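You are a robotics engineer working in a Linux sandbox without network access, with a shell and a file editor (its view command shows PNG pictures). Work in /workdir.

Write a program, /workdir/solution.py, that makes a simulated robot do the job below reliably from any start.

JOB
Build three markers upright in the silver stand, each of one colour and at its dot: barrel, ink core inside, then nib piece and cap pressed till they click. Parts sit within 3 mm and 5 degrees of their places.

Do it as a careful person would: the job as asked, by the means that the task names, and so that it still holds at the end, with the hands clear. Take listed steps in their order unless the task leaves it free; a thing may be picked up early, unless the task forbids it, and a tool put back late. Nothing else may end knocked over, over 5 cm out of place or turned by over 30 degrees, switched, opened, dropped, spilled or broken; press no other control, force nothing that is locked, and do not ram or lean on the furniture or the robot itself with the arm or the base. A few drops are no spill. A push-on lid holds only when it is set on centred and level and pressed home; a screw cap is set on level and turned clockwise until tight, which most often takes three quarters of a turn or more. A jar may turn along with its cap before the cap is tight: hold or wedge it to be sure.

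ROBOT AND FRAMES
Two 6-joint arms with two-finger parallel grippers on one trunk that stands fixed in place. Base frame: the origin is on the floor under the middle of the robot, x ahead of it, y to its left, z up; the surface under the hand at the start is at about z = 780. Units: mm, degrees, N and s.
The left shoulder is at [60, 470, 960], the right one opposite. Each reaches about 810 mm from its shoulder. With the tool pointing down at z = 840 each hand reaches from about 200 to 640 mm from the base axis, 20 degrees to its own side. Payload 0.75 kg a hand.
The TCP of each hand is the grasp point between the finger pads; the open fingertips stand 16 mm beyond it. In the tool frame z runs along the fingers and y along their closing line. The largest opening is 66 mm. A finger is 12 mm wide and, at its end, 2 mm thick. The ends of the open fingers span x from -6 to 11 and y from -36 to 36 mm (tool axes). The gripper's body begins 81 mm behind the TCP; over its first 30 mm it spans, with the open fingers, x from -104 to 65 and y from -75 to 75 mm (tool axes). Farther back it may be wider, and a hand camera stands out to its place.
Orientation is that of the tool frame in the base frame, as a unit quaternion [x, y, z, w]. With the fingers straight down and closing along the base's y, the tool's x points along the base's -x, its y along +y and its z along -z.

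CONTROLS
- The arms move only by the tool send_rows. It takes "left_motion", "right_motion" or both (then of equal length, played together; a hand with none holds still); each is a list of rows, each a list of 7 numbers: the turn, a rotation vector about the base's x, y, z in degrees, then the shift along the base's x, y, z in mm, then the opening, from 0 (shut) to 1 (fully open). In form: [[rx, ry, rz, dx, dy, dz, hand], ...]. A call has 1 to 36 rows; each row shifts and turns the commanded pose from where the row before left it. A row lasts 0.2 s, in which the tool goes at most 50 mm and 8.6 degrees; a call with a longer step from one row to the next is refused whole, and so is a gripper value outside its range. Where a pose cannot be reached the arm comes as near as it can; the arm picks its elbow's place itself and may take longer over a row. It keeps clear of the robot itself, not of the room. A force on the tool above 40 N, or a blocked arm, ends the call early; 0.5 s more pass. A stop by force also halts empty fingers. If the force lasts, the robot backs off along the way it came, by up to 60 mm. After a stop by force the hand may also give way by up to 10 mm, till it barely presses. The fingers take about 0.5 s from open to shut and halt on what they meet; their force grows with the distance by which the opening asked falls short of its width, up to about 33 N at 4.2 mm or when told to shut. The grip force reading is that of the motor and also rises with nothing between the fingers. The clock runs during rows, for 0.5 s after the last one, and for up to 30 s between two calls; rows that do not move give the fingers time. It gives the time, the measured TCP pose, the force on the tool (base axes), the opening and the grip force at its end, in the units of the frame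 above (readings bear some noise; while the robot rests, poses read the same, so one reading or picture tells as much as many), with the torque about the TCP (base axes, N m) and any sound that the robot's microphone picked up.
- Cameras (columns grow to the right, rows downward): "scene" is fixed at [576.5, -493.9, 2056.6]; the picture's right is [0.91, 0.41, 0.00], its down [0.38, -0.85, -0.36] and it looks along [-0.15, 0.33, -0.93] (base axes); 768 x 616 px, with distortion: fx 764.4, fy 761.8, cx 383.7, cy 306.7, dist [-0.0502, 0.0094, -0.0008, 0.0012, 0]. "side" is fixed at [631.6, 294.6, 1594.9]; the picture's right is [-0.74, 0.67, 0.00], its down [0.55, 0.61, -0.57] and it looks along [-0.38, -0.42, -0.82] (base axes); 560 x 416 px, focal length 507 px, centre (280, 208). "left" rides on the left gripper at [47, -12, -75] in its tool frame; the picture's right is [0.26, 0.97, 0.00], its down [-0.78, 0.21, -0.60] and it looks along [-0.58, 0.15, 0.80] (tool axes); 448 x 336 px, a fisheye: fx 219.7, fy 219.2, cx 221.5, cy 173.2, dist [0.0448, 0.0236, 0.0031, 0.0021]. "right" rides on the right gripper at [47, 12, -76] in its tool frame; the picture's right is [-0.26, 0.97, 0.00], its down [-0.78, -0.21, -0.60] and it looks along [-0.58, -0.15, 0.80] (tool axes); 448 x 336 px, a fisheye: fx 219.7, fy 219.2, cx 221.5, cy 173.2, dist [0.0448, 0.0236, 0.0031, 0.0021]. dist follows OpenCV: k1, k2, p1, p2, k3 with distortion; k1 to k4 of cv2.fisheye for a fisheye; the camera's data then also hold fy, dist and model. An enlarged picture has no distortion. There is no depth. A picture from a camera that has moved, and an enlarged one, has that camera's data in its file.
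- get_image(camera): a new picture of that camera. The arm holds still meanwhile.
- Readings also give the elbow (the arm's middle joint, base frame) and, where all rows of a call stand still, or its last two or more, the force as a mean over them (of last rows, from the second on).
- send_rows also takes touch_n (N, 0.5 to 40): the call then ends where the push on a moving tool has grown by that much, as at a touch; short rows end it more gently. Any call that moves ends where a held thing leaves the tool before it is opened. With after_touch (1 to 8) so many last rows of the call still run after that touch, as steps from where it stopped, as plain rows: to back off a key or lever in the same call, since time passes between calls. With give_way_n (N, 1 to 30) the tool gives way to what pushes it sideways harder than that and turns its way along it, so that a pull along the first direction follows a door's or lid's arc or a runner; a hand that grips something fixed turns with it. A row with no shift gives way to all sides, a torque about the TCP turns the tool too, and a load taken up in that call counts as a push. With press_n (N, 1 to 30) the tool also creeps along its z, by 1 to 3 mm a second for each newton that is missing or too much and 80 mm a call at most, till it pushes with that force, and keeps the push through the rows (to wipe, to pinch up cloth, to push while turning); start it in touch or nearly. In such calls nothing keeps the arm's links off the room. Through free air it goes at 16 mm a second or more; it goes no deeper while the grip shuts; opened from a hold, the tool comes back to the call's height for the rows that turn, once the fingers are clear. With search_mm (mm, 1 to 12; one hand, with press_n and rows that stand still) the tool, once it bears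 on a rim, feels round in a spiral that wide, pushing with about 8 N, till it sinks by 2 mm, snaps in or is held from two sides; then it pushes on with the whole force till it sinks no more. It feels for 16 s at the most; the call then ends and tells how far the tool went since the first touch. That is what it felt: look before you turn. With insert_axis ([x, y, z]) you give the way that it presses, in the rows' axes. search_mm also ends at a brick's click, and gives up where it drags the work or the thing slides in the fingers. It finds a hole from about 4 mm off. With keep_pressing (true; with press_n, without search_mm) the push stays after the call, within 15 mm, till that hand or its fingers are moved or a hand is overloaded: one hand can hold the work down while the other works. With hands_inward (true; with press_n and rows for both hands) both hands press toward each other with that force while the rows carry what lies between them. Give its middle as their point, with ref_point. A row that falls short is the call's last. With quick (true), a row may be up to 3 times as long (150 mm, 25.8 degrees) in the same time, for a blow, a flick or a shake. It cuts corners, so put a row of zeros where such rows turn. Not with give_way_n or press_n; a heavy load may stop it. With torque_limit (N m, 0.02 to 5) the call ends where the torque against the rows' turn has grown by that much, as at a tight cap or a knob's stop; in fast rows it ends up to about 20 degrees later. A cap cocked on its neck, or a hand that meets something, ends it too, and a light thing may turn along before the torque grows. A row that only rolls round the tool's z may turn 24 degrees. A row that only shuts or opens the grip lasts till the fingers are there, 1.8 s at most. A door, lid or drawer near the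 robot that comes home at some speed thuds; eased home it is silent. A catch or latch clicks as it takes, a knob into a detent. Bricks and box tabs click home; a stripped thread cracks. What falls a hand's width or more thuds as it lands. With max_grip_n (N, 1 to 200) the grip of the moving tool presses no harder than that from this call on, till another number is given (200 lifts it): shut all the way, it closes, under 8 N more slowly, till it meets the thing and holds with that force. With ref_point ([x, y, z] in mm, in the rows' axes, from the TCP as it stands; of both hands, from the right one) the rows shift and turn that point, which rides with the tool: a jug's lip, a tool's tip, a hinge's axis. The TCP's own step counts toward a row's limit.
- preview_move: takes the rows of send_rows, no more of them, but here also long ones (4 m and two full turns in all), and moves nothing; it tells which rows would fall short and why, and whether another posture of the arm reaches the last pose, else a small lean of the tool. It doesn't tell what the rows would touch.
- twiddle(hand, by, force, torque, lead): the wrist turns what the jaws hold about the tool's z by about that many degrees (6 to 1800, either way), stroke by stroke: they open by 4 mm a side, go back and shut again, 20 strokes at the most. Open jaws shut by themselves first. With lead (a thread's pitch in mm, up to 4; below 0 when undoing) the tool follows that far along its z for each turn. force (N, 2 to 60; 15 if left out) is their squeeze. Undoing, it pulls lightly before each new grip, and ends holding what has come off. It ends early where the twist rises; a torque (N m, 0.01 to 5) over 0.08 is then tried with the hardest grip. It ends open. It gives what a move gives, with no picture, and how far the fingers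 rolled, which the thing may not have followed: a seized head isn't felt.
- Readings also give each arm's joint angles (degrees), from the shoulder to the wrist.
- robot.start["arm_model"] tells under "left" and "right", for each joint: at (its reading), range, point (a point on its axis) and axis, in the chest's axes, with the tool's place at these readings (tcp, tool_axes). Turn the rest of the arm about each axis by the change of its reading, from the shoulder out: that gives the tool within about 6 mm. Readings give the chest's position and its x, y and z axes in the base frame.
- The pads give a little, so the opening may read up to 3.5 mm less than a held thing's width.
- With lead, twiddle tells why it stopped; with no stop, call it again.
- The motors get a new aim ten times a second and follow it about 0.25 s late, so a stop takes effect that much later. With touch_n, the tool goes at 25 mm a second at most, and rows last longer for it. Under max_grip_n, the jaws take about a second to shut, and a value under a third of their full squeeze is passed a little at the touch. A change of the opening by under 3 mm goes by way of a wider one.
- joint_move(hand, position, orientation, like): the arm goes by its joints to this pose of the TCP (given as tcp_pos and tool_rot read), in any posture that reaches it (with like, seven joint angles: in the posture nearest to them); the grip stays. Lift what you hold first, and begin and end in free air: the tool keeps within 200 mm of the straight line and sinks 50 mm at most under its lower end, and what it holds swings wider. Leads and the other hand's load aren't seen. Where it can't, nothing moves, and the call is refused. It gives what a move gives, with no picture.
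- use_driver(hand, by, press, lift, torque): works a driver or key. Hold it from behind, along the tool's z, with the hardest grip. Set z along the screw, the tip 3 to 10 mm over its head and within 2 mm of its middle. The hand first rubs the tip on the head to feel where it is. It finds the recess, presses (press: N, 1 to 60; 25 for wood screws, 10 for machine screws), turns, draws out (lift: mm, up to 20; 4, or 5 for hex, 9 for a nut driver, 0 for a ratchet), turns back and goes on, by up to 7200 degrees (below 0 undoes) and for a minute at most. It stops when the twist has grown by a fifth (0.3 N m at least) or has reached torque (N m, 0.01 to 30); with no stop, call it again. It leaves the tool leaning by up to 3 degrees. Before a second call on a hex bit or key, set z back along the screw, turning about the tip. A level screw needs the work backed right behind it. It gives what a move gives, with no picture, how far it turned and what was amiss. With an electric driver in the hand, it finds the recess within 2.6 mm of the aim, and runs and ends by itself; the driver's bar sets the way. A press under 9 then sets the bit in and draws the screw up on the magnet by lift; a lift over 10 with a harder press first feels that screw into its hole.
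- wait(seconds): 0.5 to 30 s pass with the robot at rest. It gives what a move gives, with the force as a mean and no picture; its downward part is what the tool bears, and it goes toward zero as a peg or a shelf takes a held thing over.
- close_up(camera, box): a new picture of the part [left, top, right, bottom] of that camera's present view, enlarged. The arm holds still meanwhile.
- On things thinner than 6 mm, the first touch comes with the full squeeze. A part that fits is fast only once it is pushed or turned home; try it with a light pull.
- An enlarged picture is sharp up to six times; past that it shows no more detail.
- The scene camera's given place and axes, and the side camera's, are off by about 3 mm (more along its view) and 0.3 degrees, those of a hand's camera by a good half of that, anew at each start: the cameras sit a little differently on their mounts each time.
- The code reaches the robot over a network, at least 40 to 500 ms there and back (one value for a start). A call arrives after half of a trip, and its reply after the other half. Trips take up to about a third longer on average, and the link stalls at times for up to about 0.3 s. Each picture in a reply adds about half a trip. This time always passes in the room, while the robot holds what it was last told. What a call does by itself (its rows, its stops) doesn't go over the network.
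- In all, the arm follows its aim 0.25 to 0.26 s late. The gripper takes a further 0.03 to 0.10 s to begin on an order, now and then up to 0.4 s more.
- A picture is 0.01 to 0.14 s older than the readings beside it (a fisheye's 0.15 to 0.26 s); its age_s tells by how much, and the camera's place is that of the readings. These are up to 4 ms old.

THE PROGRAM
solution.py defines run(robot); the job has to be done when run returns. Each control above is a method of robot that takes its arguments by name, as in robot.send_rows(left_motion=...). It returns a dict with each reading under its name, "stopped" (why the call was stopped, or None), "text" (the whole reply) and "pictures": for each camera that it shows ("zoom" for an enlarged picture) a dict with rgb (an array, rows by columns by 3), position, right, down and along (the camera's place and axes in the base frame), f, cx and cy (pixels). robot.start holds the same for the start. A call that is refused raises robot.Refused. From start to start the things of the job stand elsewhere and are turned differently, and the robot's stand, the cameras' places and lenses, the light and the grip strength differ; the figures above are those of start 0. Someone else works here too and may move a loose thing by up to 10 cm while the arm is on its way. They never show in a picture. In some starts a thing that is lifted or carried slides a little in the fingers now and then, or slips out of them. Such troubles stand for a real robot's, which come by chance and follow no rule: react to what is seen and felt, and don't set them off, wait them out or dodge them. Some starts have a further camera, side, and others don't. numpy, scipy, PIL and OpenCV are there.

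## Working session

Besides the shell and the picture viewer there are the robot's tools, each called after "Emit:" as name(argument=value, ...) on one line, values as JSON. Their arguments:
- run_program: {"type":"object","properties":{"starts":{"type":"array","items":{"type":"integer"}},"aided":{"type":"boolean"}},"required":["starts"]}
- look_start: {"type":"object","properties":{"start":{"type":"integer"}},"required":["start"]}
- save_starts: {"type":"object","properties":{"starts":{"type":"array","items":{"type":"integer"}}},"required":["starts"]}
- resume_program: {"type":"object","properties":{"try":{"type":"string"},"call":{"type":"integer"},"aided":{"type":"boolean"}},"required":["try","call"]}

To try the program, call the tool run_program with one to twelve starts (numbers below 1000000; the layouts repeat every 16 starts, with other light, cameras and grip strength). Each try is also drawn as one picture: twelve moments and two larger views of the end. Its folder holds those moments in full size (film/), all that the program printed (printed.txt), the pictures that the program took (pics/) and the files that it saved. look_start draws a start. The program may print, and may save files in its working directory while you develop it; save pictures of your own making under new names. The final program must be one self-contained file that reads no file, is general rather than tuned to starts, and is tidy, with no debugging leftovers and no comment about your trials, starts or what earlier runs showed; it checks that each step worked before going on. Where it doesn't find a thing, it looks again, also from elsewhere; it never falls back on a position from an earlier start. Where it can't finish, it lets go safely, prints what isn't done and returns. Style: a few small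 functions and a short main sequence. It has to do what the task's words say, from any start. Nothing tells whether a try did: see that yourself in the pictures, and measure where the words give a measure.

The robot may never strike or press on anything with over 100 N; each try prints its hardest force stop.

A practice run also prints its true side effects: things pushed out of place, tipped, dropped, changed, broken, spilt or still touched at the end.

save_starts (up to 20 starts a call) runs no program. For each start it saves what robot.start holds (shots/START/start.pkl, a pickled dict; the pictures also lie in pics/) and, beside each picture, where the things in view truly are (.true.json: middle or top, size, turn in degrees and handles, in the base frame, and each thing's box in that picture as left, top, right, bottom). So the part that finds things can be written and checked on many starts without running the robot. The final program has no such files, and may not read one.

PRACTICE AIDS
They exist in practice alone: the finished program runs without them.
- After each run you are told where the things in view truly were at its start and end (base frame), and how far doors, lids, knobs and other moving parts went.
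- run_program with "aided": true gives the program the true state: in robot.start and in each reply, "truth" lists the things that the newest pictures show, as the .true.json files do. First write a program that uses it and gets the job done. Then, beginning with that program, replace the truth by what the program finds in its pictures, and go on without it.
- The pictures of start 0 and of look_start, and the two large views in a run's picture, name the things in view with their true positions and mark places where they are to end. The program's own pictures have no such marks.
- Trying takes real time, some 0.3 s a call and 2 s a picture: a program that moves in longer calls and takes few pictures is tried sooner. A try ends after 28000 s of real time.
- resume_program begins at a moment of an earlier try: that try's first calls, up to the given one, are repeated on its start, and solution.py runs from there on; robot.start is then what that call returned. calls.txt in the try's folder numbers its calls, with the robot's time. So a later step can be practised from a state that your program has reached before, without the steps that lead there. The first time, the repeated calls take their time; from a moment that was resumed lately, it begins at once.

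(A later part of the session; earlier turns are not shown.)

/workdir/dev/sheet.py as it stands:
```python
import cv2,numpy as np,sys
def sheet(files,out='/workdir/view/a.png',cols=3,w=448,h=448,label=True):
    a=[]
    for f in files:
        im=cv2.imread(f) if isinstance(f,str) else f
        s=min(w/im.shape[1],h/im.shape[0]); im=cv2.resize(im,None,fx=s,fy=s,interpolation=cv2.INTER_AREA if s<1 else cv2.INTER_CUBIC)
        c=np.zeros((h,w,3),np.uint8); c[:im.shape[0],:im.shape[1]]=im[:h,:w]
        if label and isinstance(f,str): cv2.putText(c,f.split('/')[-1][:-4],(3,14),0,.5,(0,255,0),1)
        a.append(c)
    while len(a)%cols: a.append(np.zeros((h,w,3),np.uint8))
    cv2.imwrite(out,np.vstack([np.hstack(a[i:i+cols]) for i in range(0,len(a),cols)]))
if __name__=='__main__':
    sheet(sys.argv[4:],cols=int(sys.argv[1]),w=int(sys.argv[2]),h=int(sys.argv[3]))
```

```bash
cd /workdir; sed 's/c-q \[[^]]*\]//; s/T \[[^]]*\]//; s/  */ /g' runs/022_start14/printed.txt | cut -c1-170 | awk '/^press/{printf "%s", $0; next}1' | sed 's/press p \[[^]]*\]/press/' | head -90
```

```text
seen blue barrel foot [504.86 118.14 791.47] top [504.92 117.77 891.47] lean [ 0.03 -0.21] 0.6954237341673838 0.5026178010471204
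line up True 5 [ 1.03 0.4 -0.21] [ 38.42 26.26 100.93 -1.59 8.56 4.31]
grip p [503.21 119.53 880.01] F [-2.5 2.5 -0.9] gap 12.0 gf 33.0 
held blue barrel foot [483.93 -48.34 833.05] top [483.31 -47.7 933.05] lean [-0.35 0.37] 0.85 0.68 change [ 0.77 -1.51 0.12] in tool [ 3.44 -0.8 7.89]
line up False 30 [ 1.55 -1.83 6.33] [51.87 40.78 65.86 -0.19 29.27 2.91]
lowered p [473.03 -53.54 905. ] F [-3.9 3.8 -1. ] gap 12.0 gf 33.1 
 at [ 0.26 1.1 -8.49]
open p [472.91 -53.12 886. ] F [-0.3 0.9 -0.4] gap 29.9 gf 0.0 
seen blue core foot [ 502.13 -171.05 793.37] top [ 502.78 -170.96 871.37] lean [0.48 0.06] 1.0 0.9865771812080537
line up True 29 [ 0.77 1.52 -1.02] [34.18 26.15 96.29 0.32 28.66 -3.48]
grip p [ 503.36 -170.73 867.31] F [ 0.1 -0.3 -1. ] gap 7.1 gf 32.6 
held blue core foot [462.12 -47.74 908.21] top [462.37 -47.47 986.21] lean [0.18 0.2 ] 0.96 0.98 change [-0.43 -1.03 2.76] in tool [ 4.31 -0.22 4.36]
target blue barrel foot [472.74 -55. 797.74] top [472.9 -55.19 897.74] lean [ 0.09 -0.11] 0.74 0.68
line up True 23 [0.51 0.33 5.14] [45.31 28.32 70.91 -0.97 51.38 -2.2 ]
lowered p [477.57 -50.69 973.99] F [-0.2 0. 0.7] gap 7.1 gf 32.9 
 at [ 4.2 -0.24 5.04]
== OFF (1.5, 0) False
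held blue core foot [462.78 -43.94 904.23] top [462.83 -44.46 982.23] lean [ 0.04 -0.38] 1.0 0.99 change [-0.13 0.81 -0.66] in tool [5.97 0.25 7.35]
target blue barrel foot [472.04 -54.41 797.78] top [472.54 -54.77 897.78] lean [ 0.28 -0.21] 0.64 0.65
line up True 11 [0.12 0.26 5.51] [45.55 28.09 70.97 -1.28 51.89 -1.59]
lowered p [474.31 -51.04 974.16] F [-0.5 0.5 0.2] gap 7.1 gf 33.3 
 at [2.79 0.47 4.52]
== OFF (0, 1.5) False
held blue core foot [462.31 -45.46 908.03] top [462.23 -45.14 986.03] lean [-0.06 0.24] 1.0 0.99 change [-0.47 0.11 0.36] in tool [5.62 0.68 6.39]
target blue barrel foot [472.3 -54.43 797.79] top [472.61 -54.76 897.79] lean [ 0.18 -0.19] 0.66 0.72
line up True 3 [0.55 0.28 3.74] [45.39 27.92 71.67 -1.38 51.29 -1.87]
lowered p [474.14 -54.86 962.77] F [ 0. -1. -1.1] gap 7.1 gf 32.4 
 at [-0.2 -0.51 -6.48]
== OFF (-1.5, 0) True
held blue core foot [463.44 -46.36 907.01] top [463.42 -46.23 985.01] lean [-0.02 0.09] 1.0 0.98 change [ 0.01 -0.54 0.12] in tool [5.94 0.27 6.47]
target blue barrel foot [472. -55.01 797.69] top [472.57 -55.25 897.69] lean [ 0.33 -0.13] 0.73 0.74
line up True 4 [0.4 0.63 5.76] [45.25 28.06 71.16 -1.38 51.49 -2.1 ]
lowered p [477.06 -53.56 973.86] F [4.5 4. 2.6] gap 7.1 gf 33.0 
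 at [3. 0.18 4.78]
== OFF (0, -2) False
held blue core foot [461.7 -45.86 905.41] top [461.71 -46.01 983.41] lean [ 0.01 -0.11] 1.0 0.99 change [0.68 0.26 0.11] in tool [5.64 0.01 6.65]
target blue barrel foot [472.03 -55.03 797.91] top [472.58 -55.22 897.9 ] lean [ 0.31 -0.1 ] 0.71 0.67
line up True 3 [0.53 0.18 4.86] [45.42 28.1 71.17 -1.39 51.67 -1.79]
lowered p [475.23 -52.75 973.84] F [4.2 3.5 1.4] gap 7.1 gf 32.6 
 at [ 2.58 -0.15 4.67]
== OFF (0, 0) False
deep p [482.47 -45.65 970.59] F [ 3.9 2.7 22.6] gap 7.1 gf 32.7 
open p [474.63 -52.11 936.3 ] F [-2.2 -2.9 -2.3] gap 30.3 gf 0.0 
 TRUE blue marker barrel [474.0, -54.0, 847.0] tilt 2 [797.0, 897.0]
 TRUE blue ink core [485.0, -40.0, 927.0] tilt 27 [890.0, 965.0]
seen blue nib foot [446.43 160.2 791.33] top [446.66 159.97 828.33] lean [ 0.35 -0.35] 0.8038143924220418 0.6411764705882353
line up True 4 [-0.43 -0.17 -0.01] [ 38.86 23.8 116.82 -3.77 0.4 6.83]
grip p [444.28 161.36 824.82] F [ 0.3 -0.2 -0.5] gap 8.5 gf 32.8 
watch p [ 388.95 -135.99 890.47] F [-0.8 0.2 -0.9] gap 30.3 gf 0.1 
held blue nib foot [484. -49.13 906.17] top [482.67 -47.32 943.1 ] lean [-2.07 2.8 ] 0.88 0.68 change [ 1.09 -3.03 -0.18] in tool [ 2.37 -0.57 9.24]
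target blue barrel foot [473.23 -54.25 797.84] top [472.45 -54.42 897.84] lean [-0.45 -0.1 ] 0.7 0.6
line up True 2 [ 0.33 -0.35 2.64] [51.73 43.71 53.98 0.4 46.47 2.5 ]
lowered p [471.05 -51.92 926.64] F [-2.5 4.3 -1.1] gap 8.1 gf 33.0 
 at [ 0.3 -0.23 -5.17]
press F [ 4.4 -6.4 1. ] gap 8.1 gf 32.9  at [ 2.12 -0.18 -7.73] [-0.14 0.12 -0.17]
press F [ 5.8 -7.2 1.3] gap 8.1 gf 33.3 heard: snap at [ 1.59 1.1 -11.09] [-0.24 -0.41 0.42]
press F [ 7.7 -8.1 3.5] gap 8.1 gf 33.3  at [ 1.01 -0.12 -11.17] [-0.47 -0.35 -0.09]
press F [ 2.6 -3.1 3.7] gap 8.1 gf 32.6  at [ -0.62 0.14 -11.41] [-0.18 -0.13 -0.07]
press F [-0.4 1.4 -0.1] gap 8.1 gf 32.7  at [ -0.94 0.3 -11.22] [-0.14 -0.03 -0.11]
press F [-2.4 3.4 1. ] gap 8.1 gf 33.3  at [ -0.85 0.37 -11.11] [-0.16 -0.01 -0.07]
press F [-2.6 4.1 2.5] gap 8.1 gf 33.2  at [ 0.04 0.32 -11.04] [0.17 0.05 0.52]
press F [ 2.4 -1.4 5.7] gap 8.1 gf 32.7  at [ 1.78 -0.57 -11.3 ] [-0.25 -0.33 0.08]
press F [ 4.1 -3.1 10. ] gap 8.1 gf 32.8  at [ 2.45 -0.58 -11.47] [-0.56 -0.34 -0.41]
press F [ 4.8 -5.4 11. ] gap 8.1 gf 33.3  at [ 2.19 0.25 -11.38] [-0.61 -0.32 -0.01]
press F [ 5.5 -6.1 11.1] gap 8.1 gf 32.6  at [ 0.68 0.04 -11.59] [-0.34 -0.33 0.04]
press F [-1.1 2.6 10.2] gap 8.2 gf 33.9  at [ -1.15 0.09 -11.82] [-0. -0.13 0.03]
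press F [-3.2 5.4 8.6] gap 8.2 gf 32.9  at [ -1. -0.06 -11.73] [-0.03 -0.06 0.12]
press F [-2.6 4.1 10.4] gap 8.2 gf 32.9  at [ -0.7 -0.16 -11.81] [-0.05 -0.08 0.11]
press F [-4.9 5.7 11.1] gap 8.2 gf 32.9  at [ 1.76 -1.17 -11.69] [-0.5 -0.06 -0.42]
press F [ 0.4 0.4 14.6] gap 8.2 gf 33.1  at [ 1.95 0.06 -11.81] [-0.26 -0.11 0.1 ]
press F [ 0.5 -0.1 16.5] gap 8.2 gf 32.7  at [ 1.98 0.11 -11.87] [-0.49 -0.4 0.18]
press F [ 2.2 -3.2 17.7] gap 8.2 gf 33.1  at [ 1.91 0.02 -11.88] [-0.49 -0.38 0.19]
press F [ 0.4 -0.5 17.8] gap 8.2 gf 33.2  at [ 0.87 -0.36 -11.72] [-0.12 -0.34 -0.33]
press F [-2.2 2.2 19.7] gap 8.2 gf 32.9  at [ -0.03 -0.69 -12.11] [-0.14 0.02 -0.12]
press F [-0.3 -2.1 19.3] gap 8.2 gf 33.1  at [ -0.27 -0.17 -12.02] [-0.15 0.13 0.04]
press F [ 5.9 -6. 24.6] gap 8.2 gf 33.1  at [ 1.09 0.64 -11.98] [-0.43 -0.37 -0. ]
press F [-0.1 -1.6 23.3] gap 8.2 gf 33.4  at [ 0.87 0.68 -11.97] [-0.46 -0.39 0. ]
press F [-2.1 2.9 22.6] gap 8.2 gf 32.7  at [ -0.37 0.22 -12.3 ] [-0. -0.33 -0.01]
press F [-5.6 6.7 20. ] gap 8.2 gf 32.6  at [ -0.62 -0.08 -12.32] [ 0.09 -0.18 -0.02]
 TRUE blue marker barrel [472.0, -54.0, 846.0] tilt 1 [796.0, 897.0]
 TRUE blue ink core [570.0, 20.0, 791.0] tilt 80 [779.0, 803.0]
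 TRUE blue nib piece [471.0, -54.0, 906.0] tilt 1 [887.0, 925.0]
 TRUE blue marker cap [432.0, -205.0, 808.0] tilt 0 [791.0, 826.0]
open p [463.16 -43.91 870.12] F [ 0. -0.7 -0.5] gap 30.8 gf 0.1 
seen blue cap foot [ 431.14 -205.39 790.5 ] top [ 431.14 -205.7 825.5 ] lean [ 0.01 -0.5 ] 0.5054529740304594 0.5035460992907801
line up True 4 [-0.1 0.3 0.06] [ 35.93 20.04 117.9 -2.07 13.1 -0.57]
grip p [ 430.54 -205.61 823.46] F [-0.5 -1.5 0.3] gap 12.7 gf 33.0 
watch p [402.34 31.77 889.42] F [-0.1 -0.9 -0.7] gap 30.8 gf 0.0 
held blue cap foot [462.74 -44.91 934.63] top [462.9 -44.26 969.63] lean [0.26 1.05] 0.73 0.75 change [0.24 0.32 0.11] in tool [ 3.13 -0.12 8.08]
target blue nib foot [472.41 -54.66 888. ] top [474.13 -54.04 924.95] lean [2.65 0.96] 0.71 0.54
```

```bash
cd /workdir; sed 's/c-q \[[^]]*\]//; s/T \[[^]]*\]//; s/  */ /g' runs/022_start14/printed.txt | cut -c1-170 | awk '/^press/{printf "%s", $0; next}1' | sed 's/press p \[[^]]*\]/press/' | sed -n 91,106p; ls runs/022_start14/*.pkl | xargs -n1 basename | tr '\n' ' '
python3 dev/sheet.py 4 480 480 runs/022_start14/o1[16].png runs/022_start14/o1[57].png $(ls runs/022_start14/pics/*zoom.png | tail -10 | sed -n '1p;4p;8p;10p')
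```

```text
line up True 12 [0.43 0.4 6.5 ] [45.39 28.43 74.6 -1.18 47.5 -1.79]
lowered p [472.33 -54.64 941.61] F [4.2 3.4 1. ] gap 12.7 gf 32.9 
 at [-0.42 0.59 -6.2 ]
press F [2.7 2.9 1. ] gap 12.7 gf 33.3  at [ 0.96 0.7 -7.99] [-0.09 0.18 -0.13]
press F [3.9 5. 4.3] gap 12.7 gf 33.0  at [ 1.39 1.03 -12.35] [ 0.3 -0.31 0.41]
press F [4.6 5.5 2.9] gap 12.7 gf 32.8  at [ 1.32 -0.97 -12.45] [ 0.43 -0.27 0.2 ]
press F [5.2 3.9 4.5] gap 12.7 gf 32.8  at [ 0.18 -1.95 -12.6 ] [ 0.2 -0.26 -0.39]
press F [-1.3 0. 5.8] gap 12.7 gf 33.2  at [ -0.48 -0.59 -12.67] [ 0.17 -0.06 -0.14]
press F [1. 0.6 4.3] gap 12.7 gf 33.7  at [ -0.58 0.34 -12.47] [ 0.16 -0.02 -0.08]
press F [-1.2 0.3 3.5] gap 12.7 gf 32.9  at [ -0.06 0.47 -12.36] [ 0.26 -0.13 -0.05]
press F [-3.3 -3. 2.6] gap 12.7 gf 32.8  at [ -0.2 -0.09 -12.4 ] [-0.05 -0.37 -0.11]
press F [-3.4 -4.4 3.6] gap 12.7 gf 33.4  at [ -0.14 2.04 -12.47] [ 0.14 -0.18 0.57]
press F [-3.1 -4.1 5.9] gap 12.7 gf 32.9  at [ 1.75 0.89 -12.68] [ 0.2 -0.27 0.13]
press F [-2.2 -2. 8.3] gap 12.7 gf 33.1  at [ 2.41 0.34 -12.87] [ 0.42 -0.35 -0.1 ]
press F [-0.8 0.1 11.2] gap 12.7 gf 33.1 heard: snap at [ 1.73 -0.9 -13.75] [ 0.47 -0.1 -0.05]
press F [ 0.8 -0.1 15.4] gap 12.7 gf 32.8  at [ 1. -1.46 -13.77] [ 0.28 -0.45 -0.07]
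v01.pkl v02.pkl v03.pkl v04.pkl v05.pkl v06.pkl v07.pkl v08.pkl v09.pkl v10.pkl v11.pkl v12.pkl v13.pkl v14.pkl v15.pkl v16.pkl v17.pkl v18.pkl 
```

View /workdir/view/a.png

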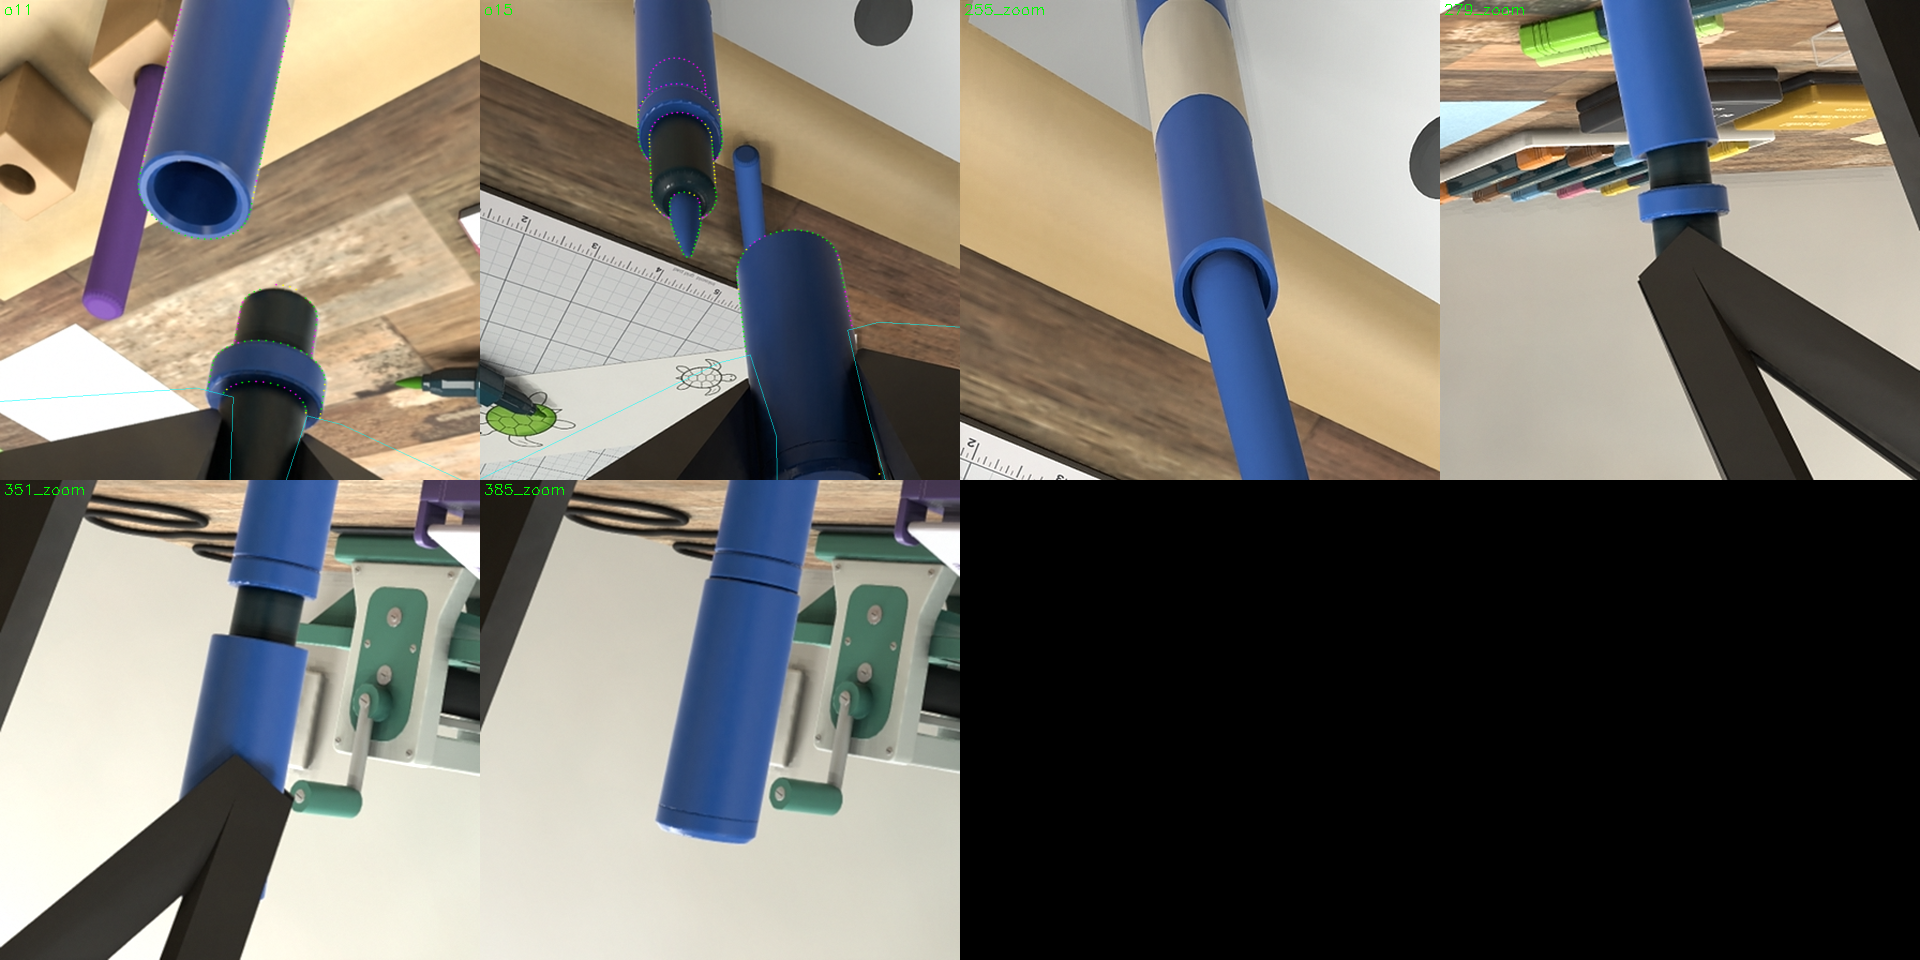

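```bash
cd /workdir; ls; ls src dev runs; cat build.sh; cat src/a_geo.py
```

```text
__pycache__
build.sh
dev
pics
runs
shots
solution.py
src
start0
view
dev:
base.py
cal.pkl
cal1.py
cal2.py
col.py
devlib.py
e1.py
e10.py
e11.py
e12.py
e12a.py
e2.py
e3.py
e4.py
e5.py
e6.py
e7.py
e8.py
e9.py
f1.py
fr1.py
fr2.py
grip1.py
hand0.py
hand1.py
hand2.py
hand3.py
kin.py
kin2.py
lib.py
pnp1.py
reach.py
sheet.py
t1.py
t2.py

runs:
003_start11
004_start0
005_start14
006_start14
007_start11
008_start14
009_start14
010_start14
010_start34
010_start9
011_start14
012_start14
013_start14
014_start14
015_start14
016_start14
017_start14
018_start14
019_start14
020_start14
021_start14
022_start14

src:
a_geo.py
b_arm.py
c_stand.py
d_parts.py
f_handle.py
#!/bin/bash
# usage: build.sh [dev files...]
cd /workdir; cat src/[a-z]_*.py "$@" > solution.py; python3 -m py_compile solution.py
import cv2
import numpy as np
from scipy.optimize import least_squares
from scipy.spatial.transform import Rotation

UP = np.array([0., 0., 1.])
TABLE_Z, BOARD_Z, STAND_Z = 780., 791., 825.


# ---------------------------------------------------------------- geometry

def unit(v):
    return v / np.maximum(np.linalg.norm(v, axis=-1, keepdims=True), 1e-9)


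def rot(axis, degrees):
    c, s = np.cos(np.radians(degrees)), np.sin(np.radians(degrees))
    return np.array({'x': [[1, 0, 0], [0, c, -s], [0, s, c]],
                     'y': [[c, 0, s], [0, 1, 0], [-s, 0, c]],
                     'z': [[c, -s, 0], [s, c, 0], [0, 0, 1]]}[axis], float)


def spin(vector):
    return Rotation.from_rotvec(vector, degrees=True).as_matrix()


def turn(to, start):
    """Rotation vector, in degrees, that takes one orientation to another."""
    return Rotation.from_matrix(to @ start.T).as_rotvec(degrees=True)


def heading(v):
    return np.degrees(np.arctan2(v[1], v[0]))


def tool(yaw, tilt):
    """Tool orientation whose fingers lean from straight down by tilt toward the heading yaw."""
    return rot('z', yaw) @ rot('y', 180 - tilt)


class View:
    """A picture with its lens and its place."""

    def __init__(self, picture):
        self.rgb = picture['rgb']
        self.place = np.array(picture['position'], float)
        self.axes = np.array([picture[k] for k in ('right', 'down', 'along')], float).T
        self.lens = np.array([[picture['f'], 0, picture['cx']],
                              [0, picture.get('fy', picture['f']), picture['cy']], [0, 0, 1]], float)
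        self.fisheye = picture.get('model') == 'fisheye'
        self.dist = np.array(picture.get('dist', np.zeros(5)), float)
        self.cache = {}

    def project(self, points):
        x, y, z = np.moveaxis((points - self.place) @ self.axes, -1, 0)
        k = self.dist
        if self.fisheye:
            r = np.maximum(np.hypot(x, y), 1e-9)
            a = np.arctan2(r, z)
            gain = a * np.polyval([*k[::-1], 1], a * a) / r
            x, y = x * gain, y * gain
        else:
            x, y = x / np.maximum(z, 1), y / np.maximum(z, 1)
            r2 = x * x + y * y
            gain = np.polyval([k[4], k[1], k[0], 1], r2)
            x, y = (x * gain + 2 * k[2] * x * y + k[3] * (r2 + 2 * x * x),
                    y * gain + 2 * k[3] * x * y + k[2] * (r2 + 2 * y * y))
        return np.stack([x, y], -1) * np.diag(self.lens)[:2] + self.lens[:2, 2]

    def rays(self, pixels):
        undistort = cv2.fisheye.undistortPoints if self.fisheye else cv2.undistortPoints
        flat = undistort(np.array(pixels, float).reshape(-1, 1, 2), self.lens, self.dist)[:, 0]
        return unit(np.c_[flat, np.ones(len(flat))] @ self.axes.T).reshape(*np.shape(pixels)[:-1], 3)

    def on_plane(self, pixels, z):
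        rays = self.rays(pixels)
        return self.place + rays * (z - self.place[2]) / rays[..., 2:]

    def sample(self, image, pixels):
        grid = np.float32(pixels).reshape(-1, pixels.shape[-2], 2)
        values = cv2.remap(image, grid, None, cv2.INTER_LINEAR, borderMode=cv2.BORDER_REPLICATE)
        return values.reshape(pixels.shape[:-1] + image.shape[2:])

    def shows(self, pixels, margin=2):
        return ((pixels > margin) & (pixels < np.array(self.rgb.shape[1::-1]) - 1 - margin)).all(-1)


# -------------------------------------------------------------- kinematics

SIDES = {'left': -1, 'right': 1}
UPPER_ARM, FOREARM, WRIST = np.array([59.5, 0, 300]), 300., 199.8
JOINT_RANGE = np.array([[-170, -100, 28, -170, -100, -170], [170, 67, 170, 170, 122, 170]])
JOINT_STIFFNESS = np.array([.75, 4.6, 4.0, .17, .65, .18])  # N m per degree


def shoulder(side):
    return np.array([60, -470. * SIDES[side], 960])


def chain(side, q):
    """The tool's pose, and the axis and a point of each joint."""
    s = SIDES[side]
    frames = [rot('z', s * q[0])]
    for axis, angle in zip('yyzyz', (q[1], q[2], s * q[3], q[4], s * q[5])):
        frames.append(frames[-1] @ rot(axis, angle))
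    elbow = shoulder(side) + frames[1] @ UPPER_ARM
    wrist = elbow + FOREARM * frames[2][:, 2]
    axes = np.array([f[:, 1] if i in (1, 2, 4) else s * f[:, 2] for i, f in enumerate(frames)])
    points = np.array([shoulder(side), shoulder(side), elbow, wrist, wrist, wrist])
    return wrist + WRIST * frames[5][:, 2], frames[5], axes, points


def forward(side, q):
    return chain(side, q)[:2]


def inverse(side, p, R, near=None):
    """Joint angles for a tool pose; beyond reach, the elbow comes out stretched and out of range."""
    s, upper = SIDES[side], np.linalg.norm(UPPER_ARM)
    w = p - WRIST * R[:, 2] - shoulder(side)
    bend = np.arccos(np.clip((w @ w - upper ** 2 - FOREARM ** 2) / (2 * upper * FOREARM), -1, 1))
    crook = np.arctan2(UPPER_ARM[0], UPPER_ARM[2])
    lean = np.arctan2(np.hypot(*w[:2]), w[2]) - np.arctan2(FOREARM * np.sin(bend), upper + FOREARM * np.cos(bend))
    arm = np.degrees([np.arctan2(w[1], w[0]), lean - crook, bend + crook])
    M = (rot('z', arm[0]) @ rot('y', arm[1] + arm[2])).T @ R
    wrists = [np.degrees([s * np.arctan2(k * M[1, 2], k * M[0, 2]), k * np.arccos(np.clip(M[2, 2], -1, 1)),
                          s * np.arctan2(k * M[2, 1], -k * M[2, 0])]) for k in (1, -1)]
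    if near is not None:
        wrists = sorted((near[3:] + (w - near[3:] + 180) % 360 - 180 for w in wrists),
                        key=lambda w: np.abs(w - near[3:]).sum())
    return np.r_[s * arm[0], arm[1:], wrists[0]]


def jacobian(side, q):
    """The tool's shift (mm) and turn (degrees) for a degree of each joint."""
    p, _, axes, points = chain(side, q)
    return np.vstack([np.radians(np.cross(axes, p - points)).T, axes.T])


def weight_torques(side, q):
    """What the arm's own weight puts on each joint, in N m."""
    _, R, axes, points = chain(side, q)
    links = [((points[0] + points[2]) / 2, 1., 1), ((points[2] + points[3]) / 2, .9, 2),
             (points[3] + R @ [-15, 0, 70], .9, 5)]
    torques = np.zeros(6)
    for centre, mass, joint in links:
        moments = np.cross(centre - points, -9.81e-3 * mass * UP)
        torques += (axes * moments).sum(1) * (np.arange(6) <= joint)
    return torques
```

```bash
cd /workdir; cat src/b_arm.py src/c_stand.py
```

```text
# --------------------------------------------------------------------- arm

class Arm:
    """One arm, moved by true poses: it allows for its joints' offsets, sag and friction."""

    # Expected size of the errors: joint offsets, sag per N m, base shift, camera shift, camera turn.
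    SPREAD = np.r_[[3] * 6, .01, .3, .3, .5, .5, .01, [4] * 3, [1.5] * 3, [.2] * 3]

    def __init__(self, robot, side):
        self.robot, self.side = robot, side
        self.errors = np.zeros(len(self.SPREAD))
        self.sightings = []
        self.learned = np.zeros((2, 6))
        self.opening = 1.
        self.read(robot.start)
        self.aim = self.q

    def read(self, reply):
        self.reply = reply
        self.gap = reply[self.side + '_finger_gap']
        self.read_pose = (np.array(reply[self.side + '_tcp_pos'], float),
                          Rotation.from_quat(reply[self.side + '_tool_rot']).as_matrix())
        q = np.delete(reply[self.side + '_joint angles'], 2)
        p, R = forward(self.side, q)
        J = np.vstack([jacobian(self.side, q), 1.5 * np.eye(6)])
        miss = np.r_[self.read_pose[0] - p, turn(self.read_pose[1], R), np.zeros(6)]
        self.q = q + np.linalg.lstsq(J, miss, rcond=None)[0]

    def bend(self, q, errors):
        return errors[:6] + errors[6:12] * weight_torques(self.side, q)

    def pose(self, q=None, errors=None):
        """The tool's true pose."""
        q, errors = self.q if q is None else q, self.errors if errors is None else errors
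        p, R = forward(self.side, q + self.bend(q, errors))
        return p + errors[12:15], R

    def joints(self, p, R, near=None):
        """The joint readings at which the tool truly has this pose."""
        q = inverse(self.side, p - self.errors[12:15], R, near)
        return q - self.bend(q - self.bend(q, self.errors), self.errors)

    def mount(self, view, errors):
        """Puts a picture of the hand's camera where it was truly taken."""
        p, R = self.pose(view.q, errors)
        view.place = p + R @ (view.in_tool[0] + errors[15:18])
        view.axes = R @ spin(errors[18:21]) @ view.in_tool[1]
        return view

    def look(self, box=None):
        if box is None:
            picture = self.robot.get_image(camera=self.side)['pictures'][self.side]
        else:
            picture = self.robot.close_up(camera=self.side, box=[int(v) for v in box])['pictures']['zoom']
        view, (p, R) = View(picture), self.read_pose
        view.q, view.in_tool = self.q, (R.T @ (view.place - p), R.T @ view.axes)
        return self.mount(view, self.errors)

    def calibrate(self):
        def misfit(errors):
            misses = [(self.mount(view, errors).project(points) - pixels).ravel() * 700 / view.lens[0, 0]
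                      for view, points, pixels in self.sightings]
            return np.concatenate(misses + [errors / self.SPREAD])
        self.errors = least_squares(misfit, self.errors, x_scale=self.SPREAD, loss='soft_l1', f_scale=2).x

    def leads(self, q):
        """How far each joint's aim has to lead to keep it moving forward and backward."""
        load = weight_torques(self.side, q)
        middle = -load * [0, .155, .14, .6, .5, 0]
        friction = np.abs(load) * [0, .145, .11, 0, 0, 0] + [.13, 0, 0, .15, .25, .18]
        return np.array([middle + friction, middle - friction]) + self.learned

    def play(self, aims, rest=1, **options):
        """Sends the rows that take the arm's aim through these joint angles."""
        rows = []
        for aim in aims:
            (p0, R0), (p1, R1) = forward(self.side, self.aim), forward(self.side, aim)
            row = np.r_[turn(R1, R0), p1 - p0]
            count = int(max(np.linalg.norm(row[:3]) / 8.4, np.linalg.norm(row[3:]) / 48)) + 1
            rows += [[*(row / count).tolist(), self.opening]] * count
            self.aim = aim
        rows += [[0.] * 6 + [self.opening]] * rest
        for i in range(0, len(rows), 36):
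            self.read(self.robot.send_rows(**{self.side + '_motion': rows[i:i + 36]}, **options))

    def follow(self, path, learn=.15):
        """Moves through a path of joint angles, leading each joint by its friction, and lets the joints rest."""
        start = q = self.q
        lead, aims, run = self.leads(q).mean(0), [], np.zeros(6)
        for goal in path:
            step = goal - q
            moves = np.abs(step) * len(path) > [.01, .03, .03, .05, .05, .2]
            wanted = np.where(moves, np.where(step > 0, *self.leads(goal)), lead)
            if np.abs(wanted - lead).max() > .5:
                aims.append(q + lead + .85 * (wanted - lead))
            run = np.where(moves & (step * run < 0), 0, run) + step * moves
            lead, q = wanted, goal
            aims.append(q + lead)
        self.play(aims + [aims[-1]] * 2 + [q + self.leads(q).mean(0)], rest=0)
        slid = (np.sign(run) * (self.q - start) > .1) | (np.abs(run) > .5)
        ways = np.array([run > 0, run < 0]) & slid
        surprise = ((aims[-1] - self.q - self.leads(self.q)) * ways).sum(0)
        self.learned = np.clip(self.learned + learn * surprise * (1 + ways) / 1.5, -1, 1)

    def path(self, *legs):
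        """Joint angles along straight legs, each given as (position, orientation, mm per row)."""
        (p0, R0), path = self.pose(), [self.q]
        for p, R, speed in legs:
            twist = turn(R, R0)
            count = int(max(np.linalg.norm(p - p0) / speed, np.linalg.norm(twist) / min(7, speed))) + 1
            for share in np.arange(1, count + 1) / count:
                path.append(self.joints(p0 + share * (p - p0), spin(share * twist) @ R0, path[-1]))
            p0, R0 = p, R
        return path[1:]

    def move(self, *legs, learn=.15):
        self.follow(self.path(*legs), learn)

    def swing(self, q):
        """Moves the joints evenly to these angles."""
        count = int(np.abs((q - self.q) / [4, 4, 5, 7, 7, 7]).max()) + 1
        self.follow(np.linspace(self.q, q, count + 1)[1:], learn=0)

    def place_of(self, point):
        p, R = self.pose()
        return p + R @ point

    def motions(self, point):
        """How a point of the tool frame shifts for a degree of each joint."""
        _, _, axes, points = chain(self.side, self.q + self.bend(self.q, self.errors))
        return np.radians(np.cross(axes, self.place_of(point) - self.errors[12:15] - points))

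    def resync(self):
        """Makes the arm's aim known again, in free air."""
        self.aim = self.q + self.leads(self.q).mean(0)
        p, R = forward(self.side, self.aim)
        self.read(self.robot.joint_move(hand=self.side, position=p.tolist(),
                                        orientation=Rotation.from_matrix(R).as_quat().tolist(),
                                        like=np.insert(self.q, 2, 0).tolist()))

    def grip(self, width, **options):
        self.opening = width / 66
        self.play([], rest=3, **options)


# ------------------------------------------------------------------- stand

SPOTS = np.array([[x, y, 0.] for x in (-16, 8) for y in (-55, 0, 55)])  # the dots, then their holes


def from_above(view, centre, half, step):
    """The picture laid onto the level plane through centre, and the points of that plane."""
    ticks = np.arange(-half, half, step)
    points = centre + np.stack(np.meshgrid(ticks, ticks, 0), -1)[:, :, 0]
    pixels = view.project(points)
    return view.sample(view.rgb, pixels) * view.shows(pixels)[..., None].astype(np.uint8), points


def find_spots(view, centre, half, step=.5):
    """Middles of the dark or coloured discs that could be dots and holes of the stand."""
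    image, points = from_above(view, centre, half, step)
    grey = cv2.GaussianBlur(image.min(2).astype(np.float32), (0, 0), 1)
    around = cv2.morphologyEx(grey, cv2.MORPH_CLOSE, np.ones((int(19 / step),) * 2))
    within = cv2.erode(grey, np.ones((int(9 / step),) * 2))
    dark = (2 * grey < around + within) & (grey < .85 * around)
    _, labels, stats, _ = cv2.connectedComponentsWithStats(dark.astype(np.uint8))
    spots = []
    for i, (_, _, width, height, area) in enumerate(stats):
        if 100 < area * step ** 2 < 240 and area > .68 * width * height and .75 < width / height < 1.33:
            spots.append(points[labels == i].mean(0))
    return np.reshape(spots, (-1, 3))


def match_spots(model, spots, slack):
    """Lays the model onto the spots by a level shift, turn and scale; gives their pairs and the map."""
    m, s = model[:, :2] @ [1, 1j], spots[:, :2] @ [1, 1j]
    best = (np.inf, np.zeros((2, 0), int))
    for a, b in ((0, 2), (3, 5), (0, 1), (1, 2), (3, 4), (4, 5)):
        for i, j in zip(*np.nonzero(np.abs(np.abs((s - s[:, None]) / (m[b] - m[a])) - 1) < slack)):
            factor = (s[j] - s[i]) / (m[b] - m[a])
            if abs(np.angle(factor)) < 2 * slack:
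                misses = np.abs(((m - m[a]) * factor + s[i])[:, None] - s)
                near = np.flatnonzero(misses.min(1) < 6)
                cost = np.minimum(misses.min(1), 6).sum()
                best = min(best, (cost, np.array([near, misses.argmin(1)[near]])), key=lambda b: b[0])
    return best[1]


def sight_stand(arm, model):
    """Adds the stand's spots, as the hand's camera sees them now, to the arm's calibration."""
    view = arm.look()
    spots = find_spots(view, model.mean(0), 130)
    known, seen = match_spots(model, spots, .2)
    if len(known) < 5:
        return False
    arm.sightings.append((view, model[known], view.project(spots[seen])))
    arm.calibrate()
    spots = find_spots(arm.mount(view, arm.errors), model.mean(0), 80, .4)
    known, seen = match_spots(model, spots, .1)
    if len(known) >= 5:
        arm.sightings[-1] = (view, model[known], view.project(spots[seen]))
        arm.calibrate()
    return True
```

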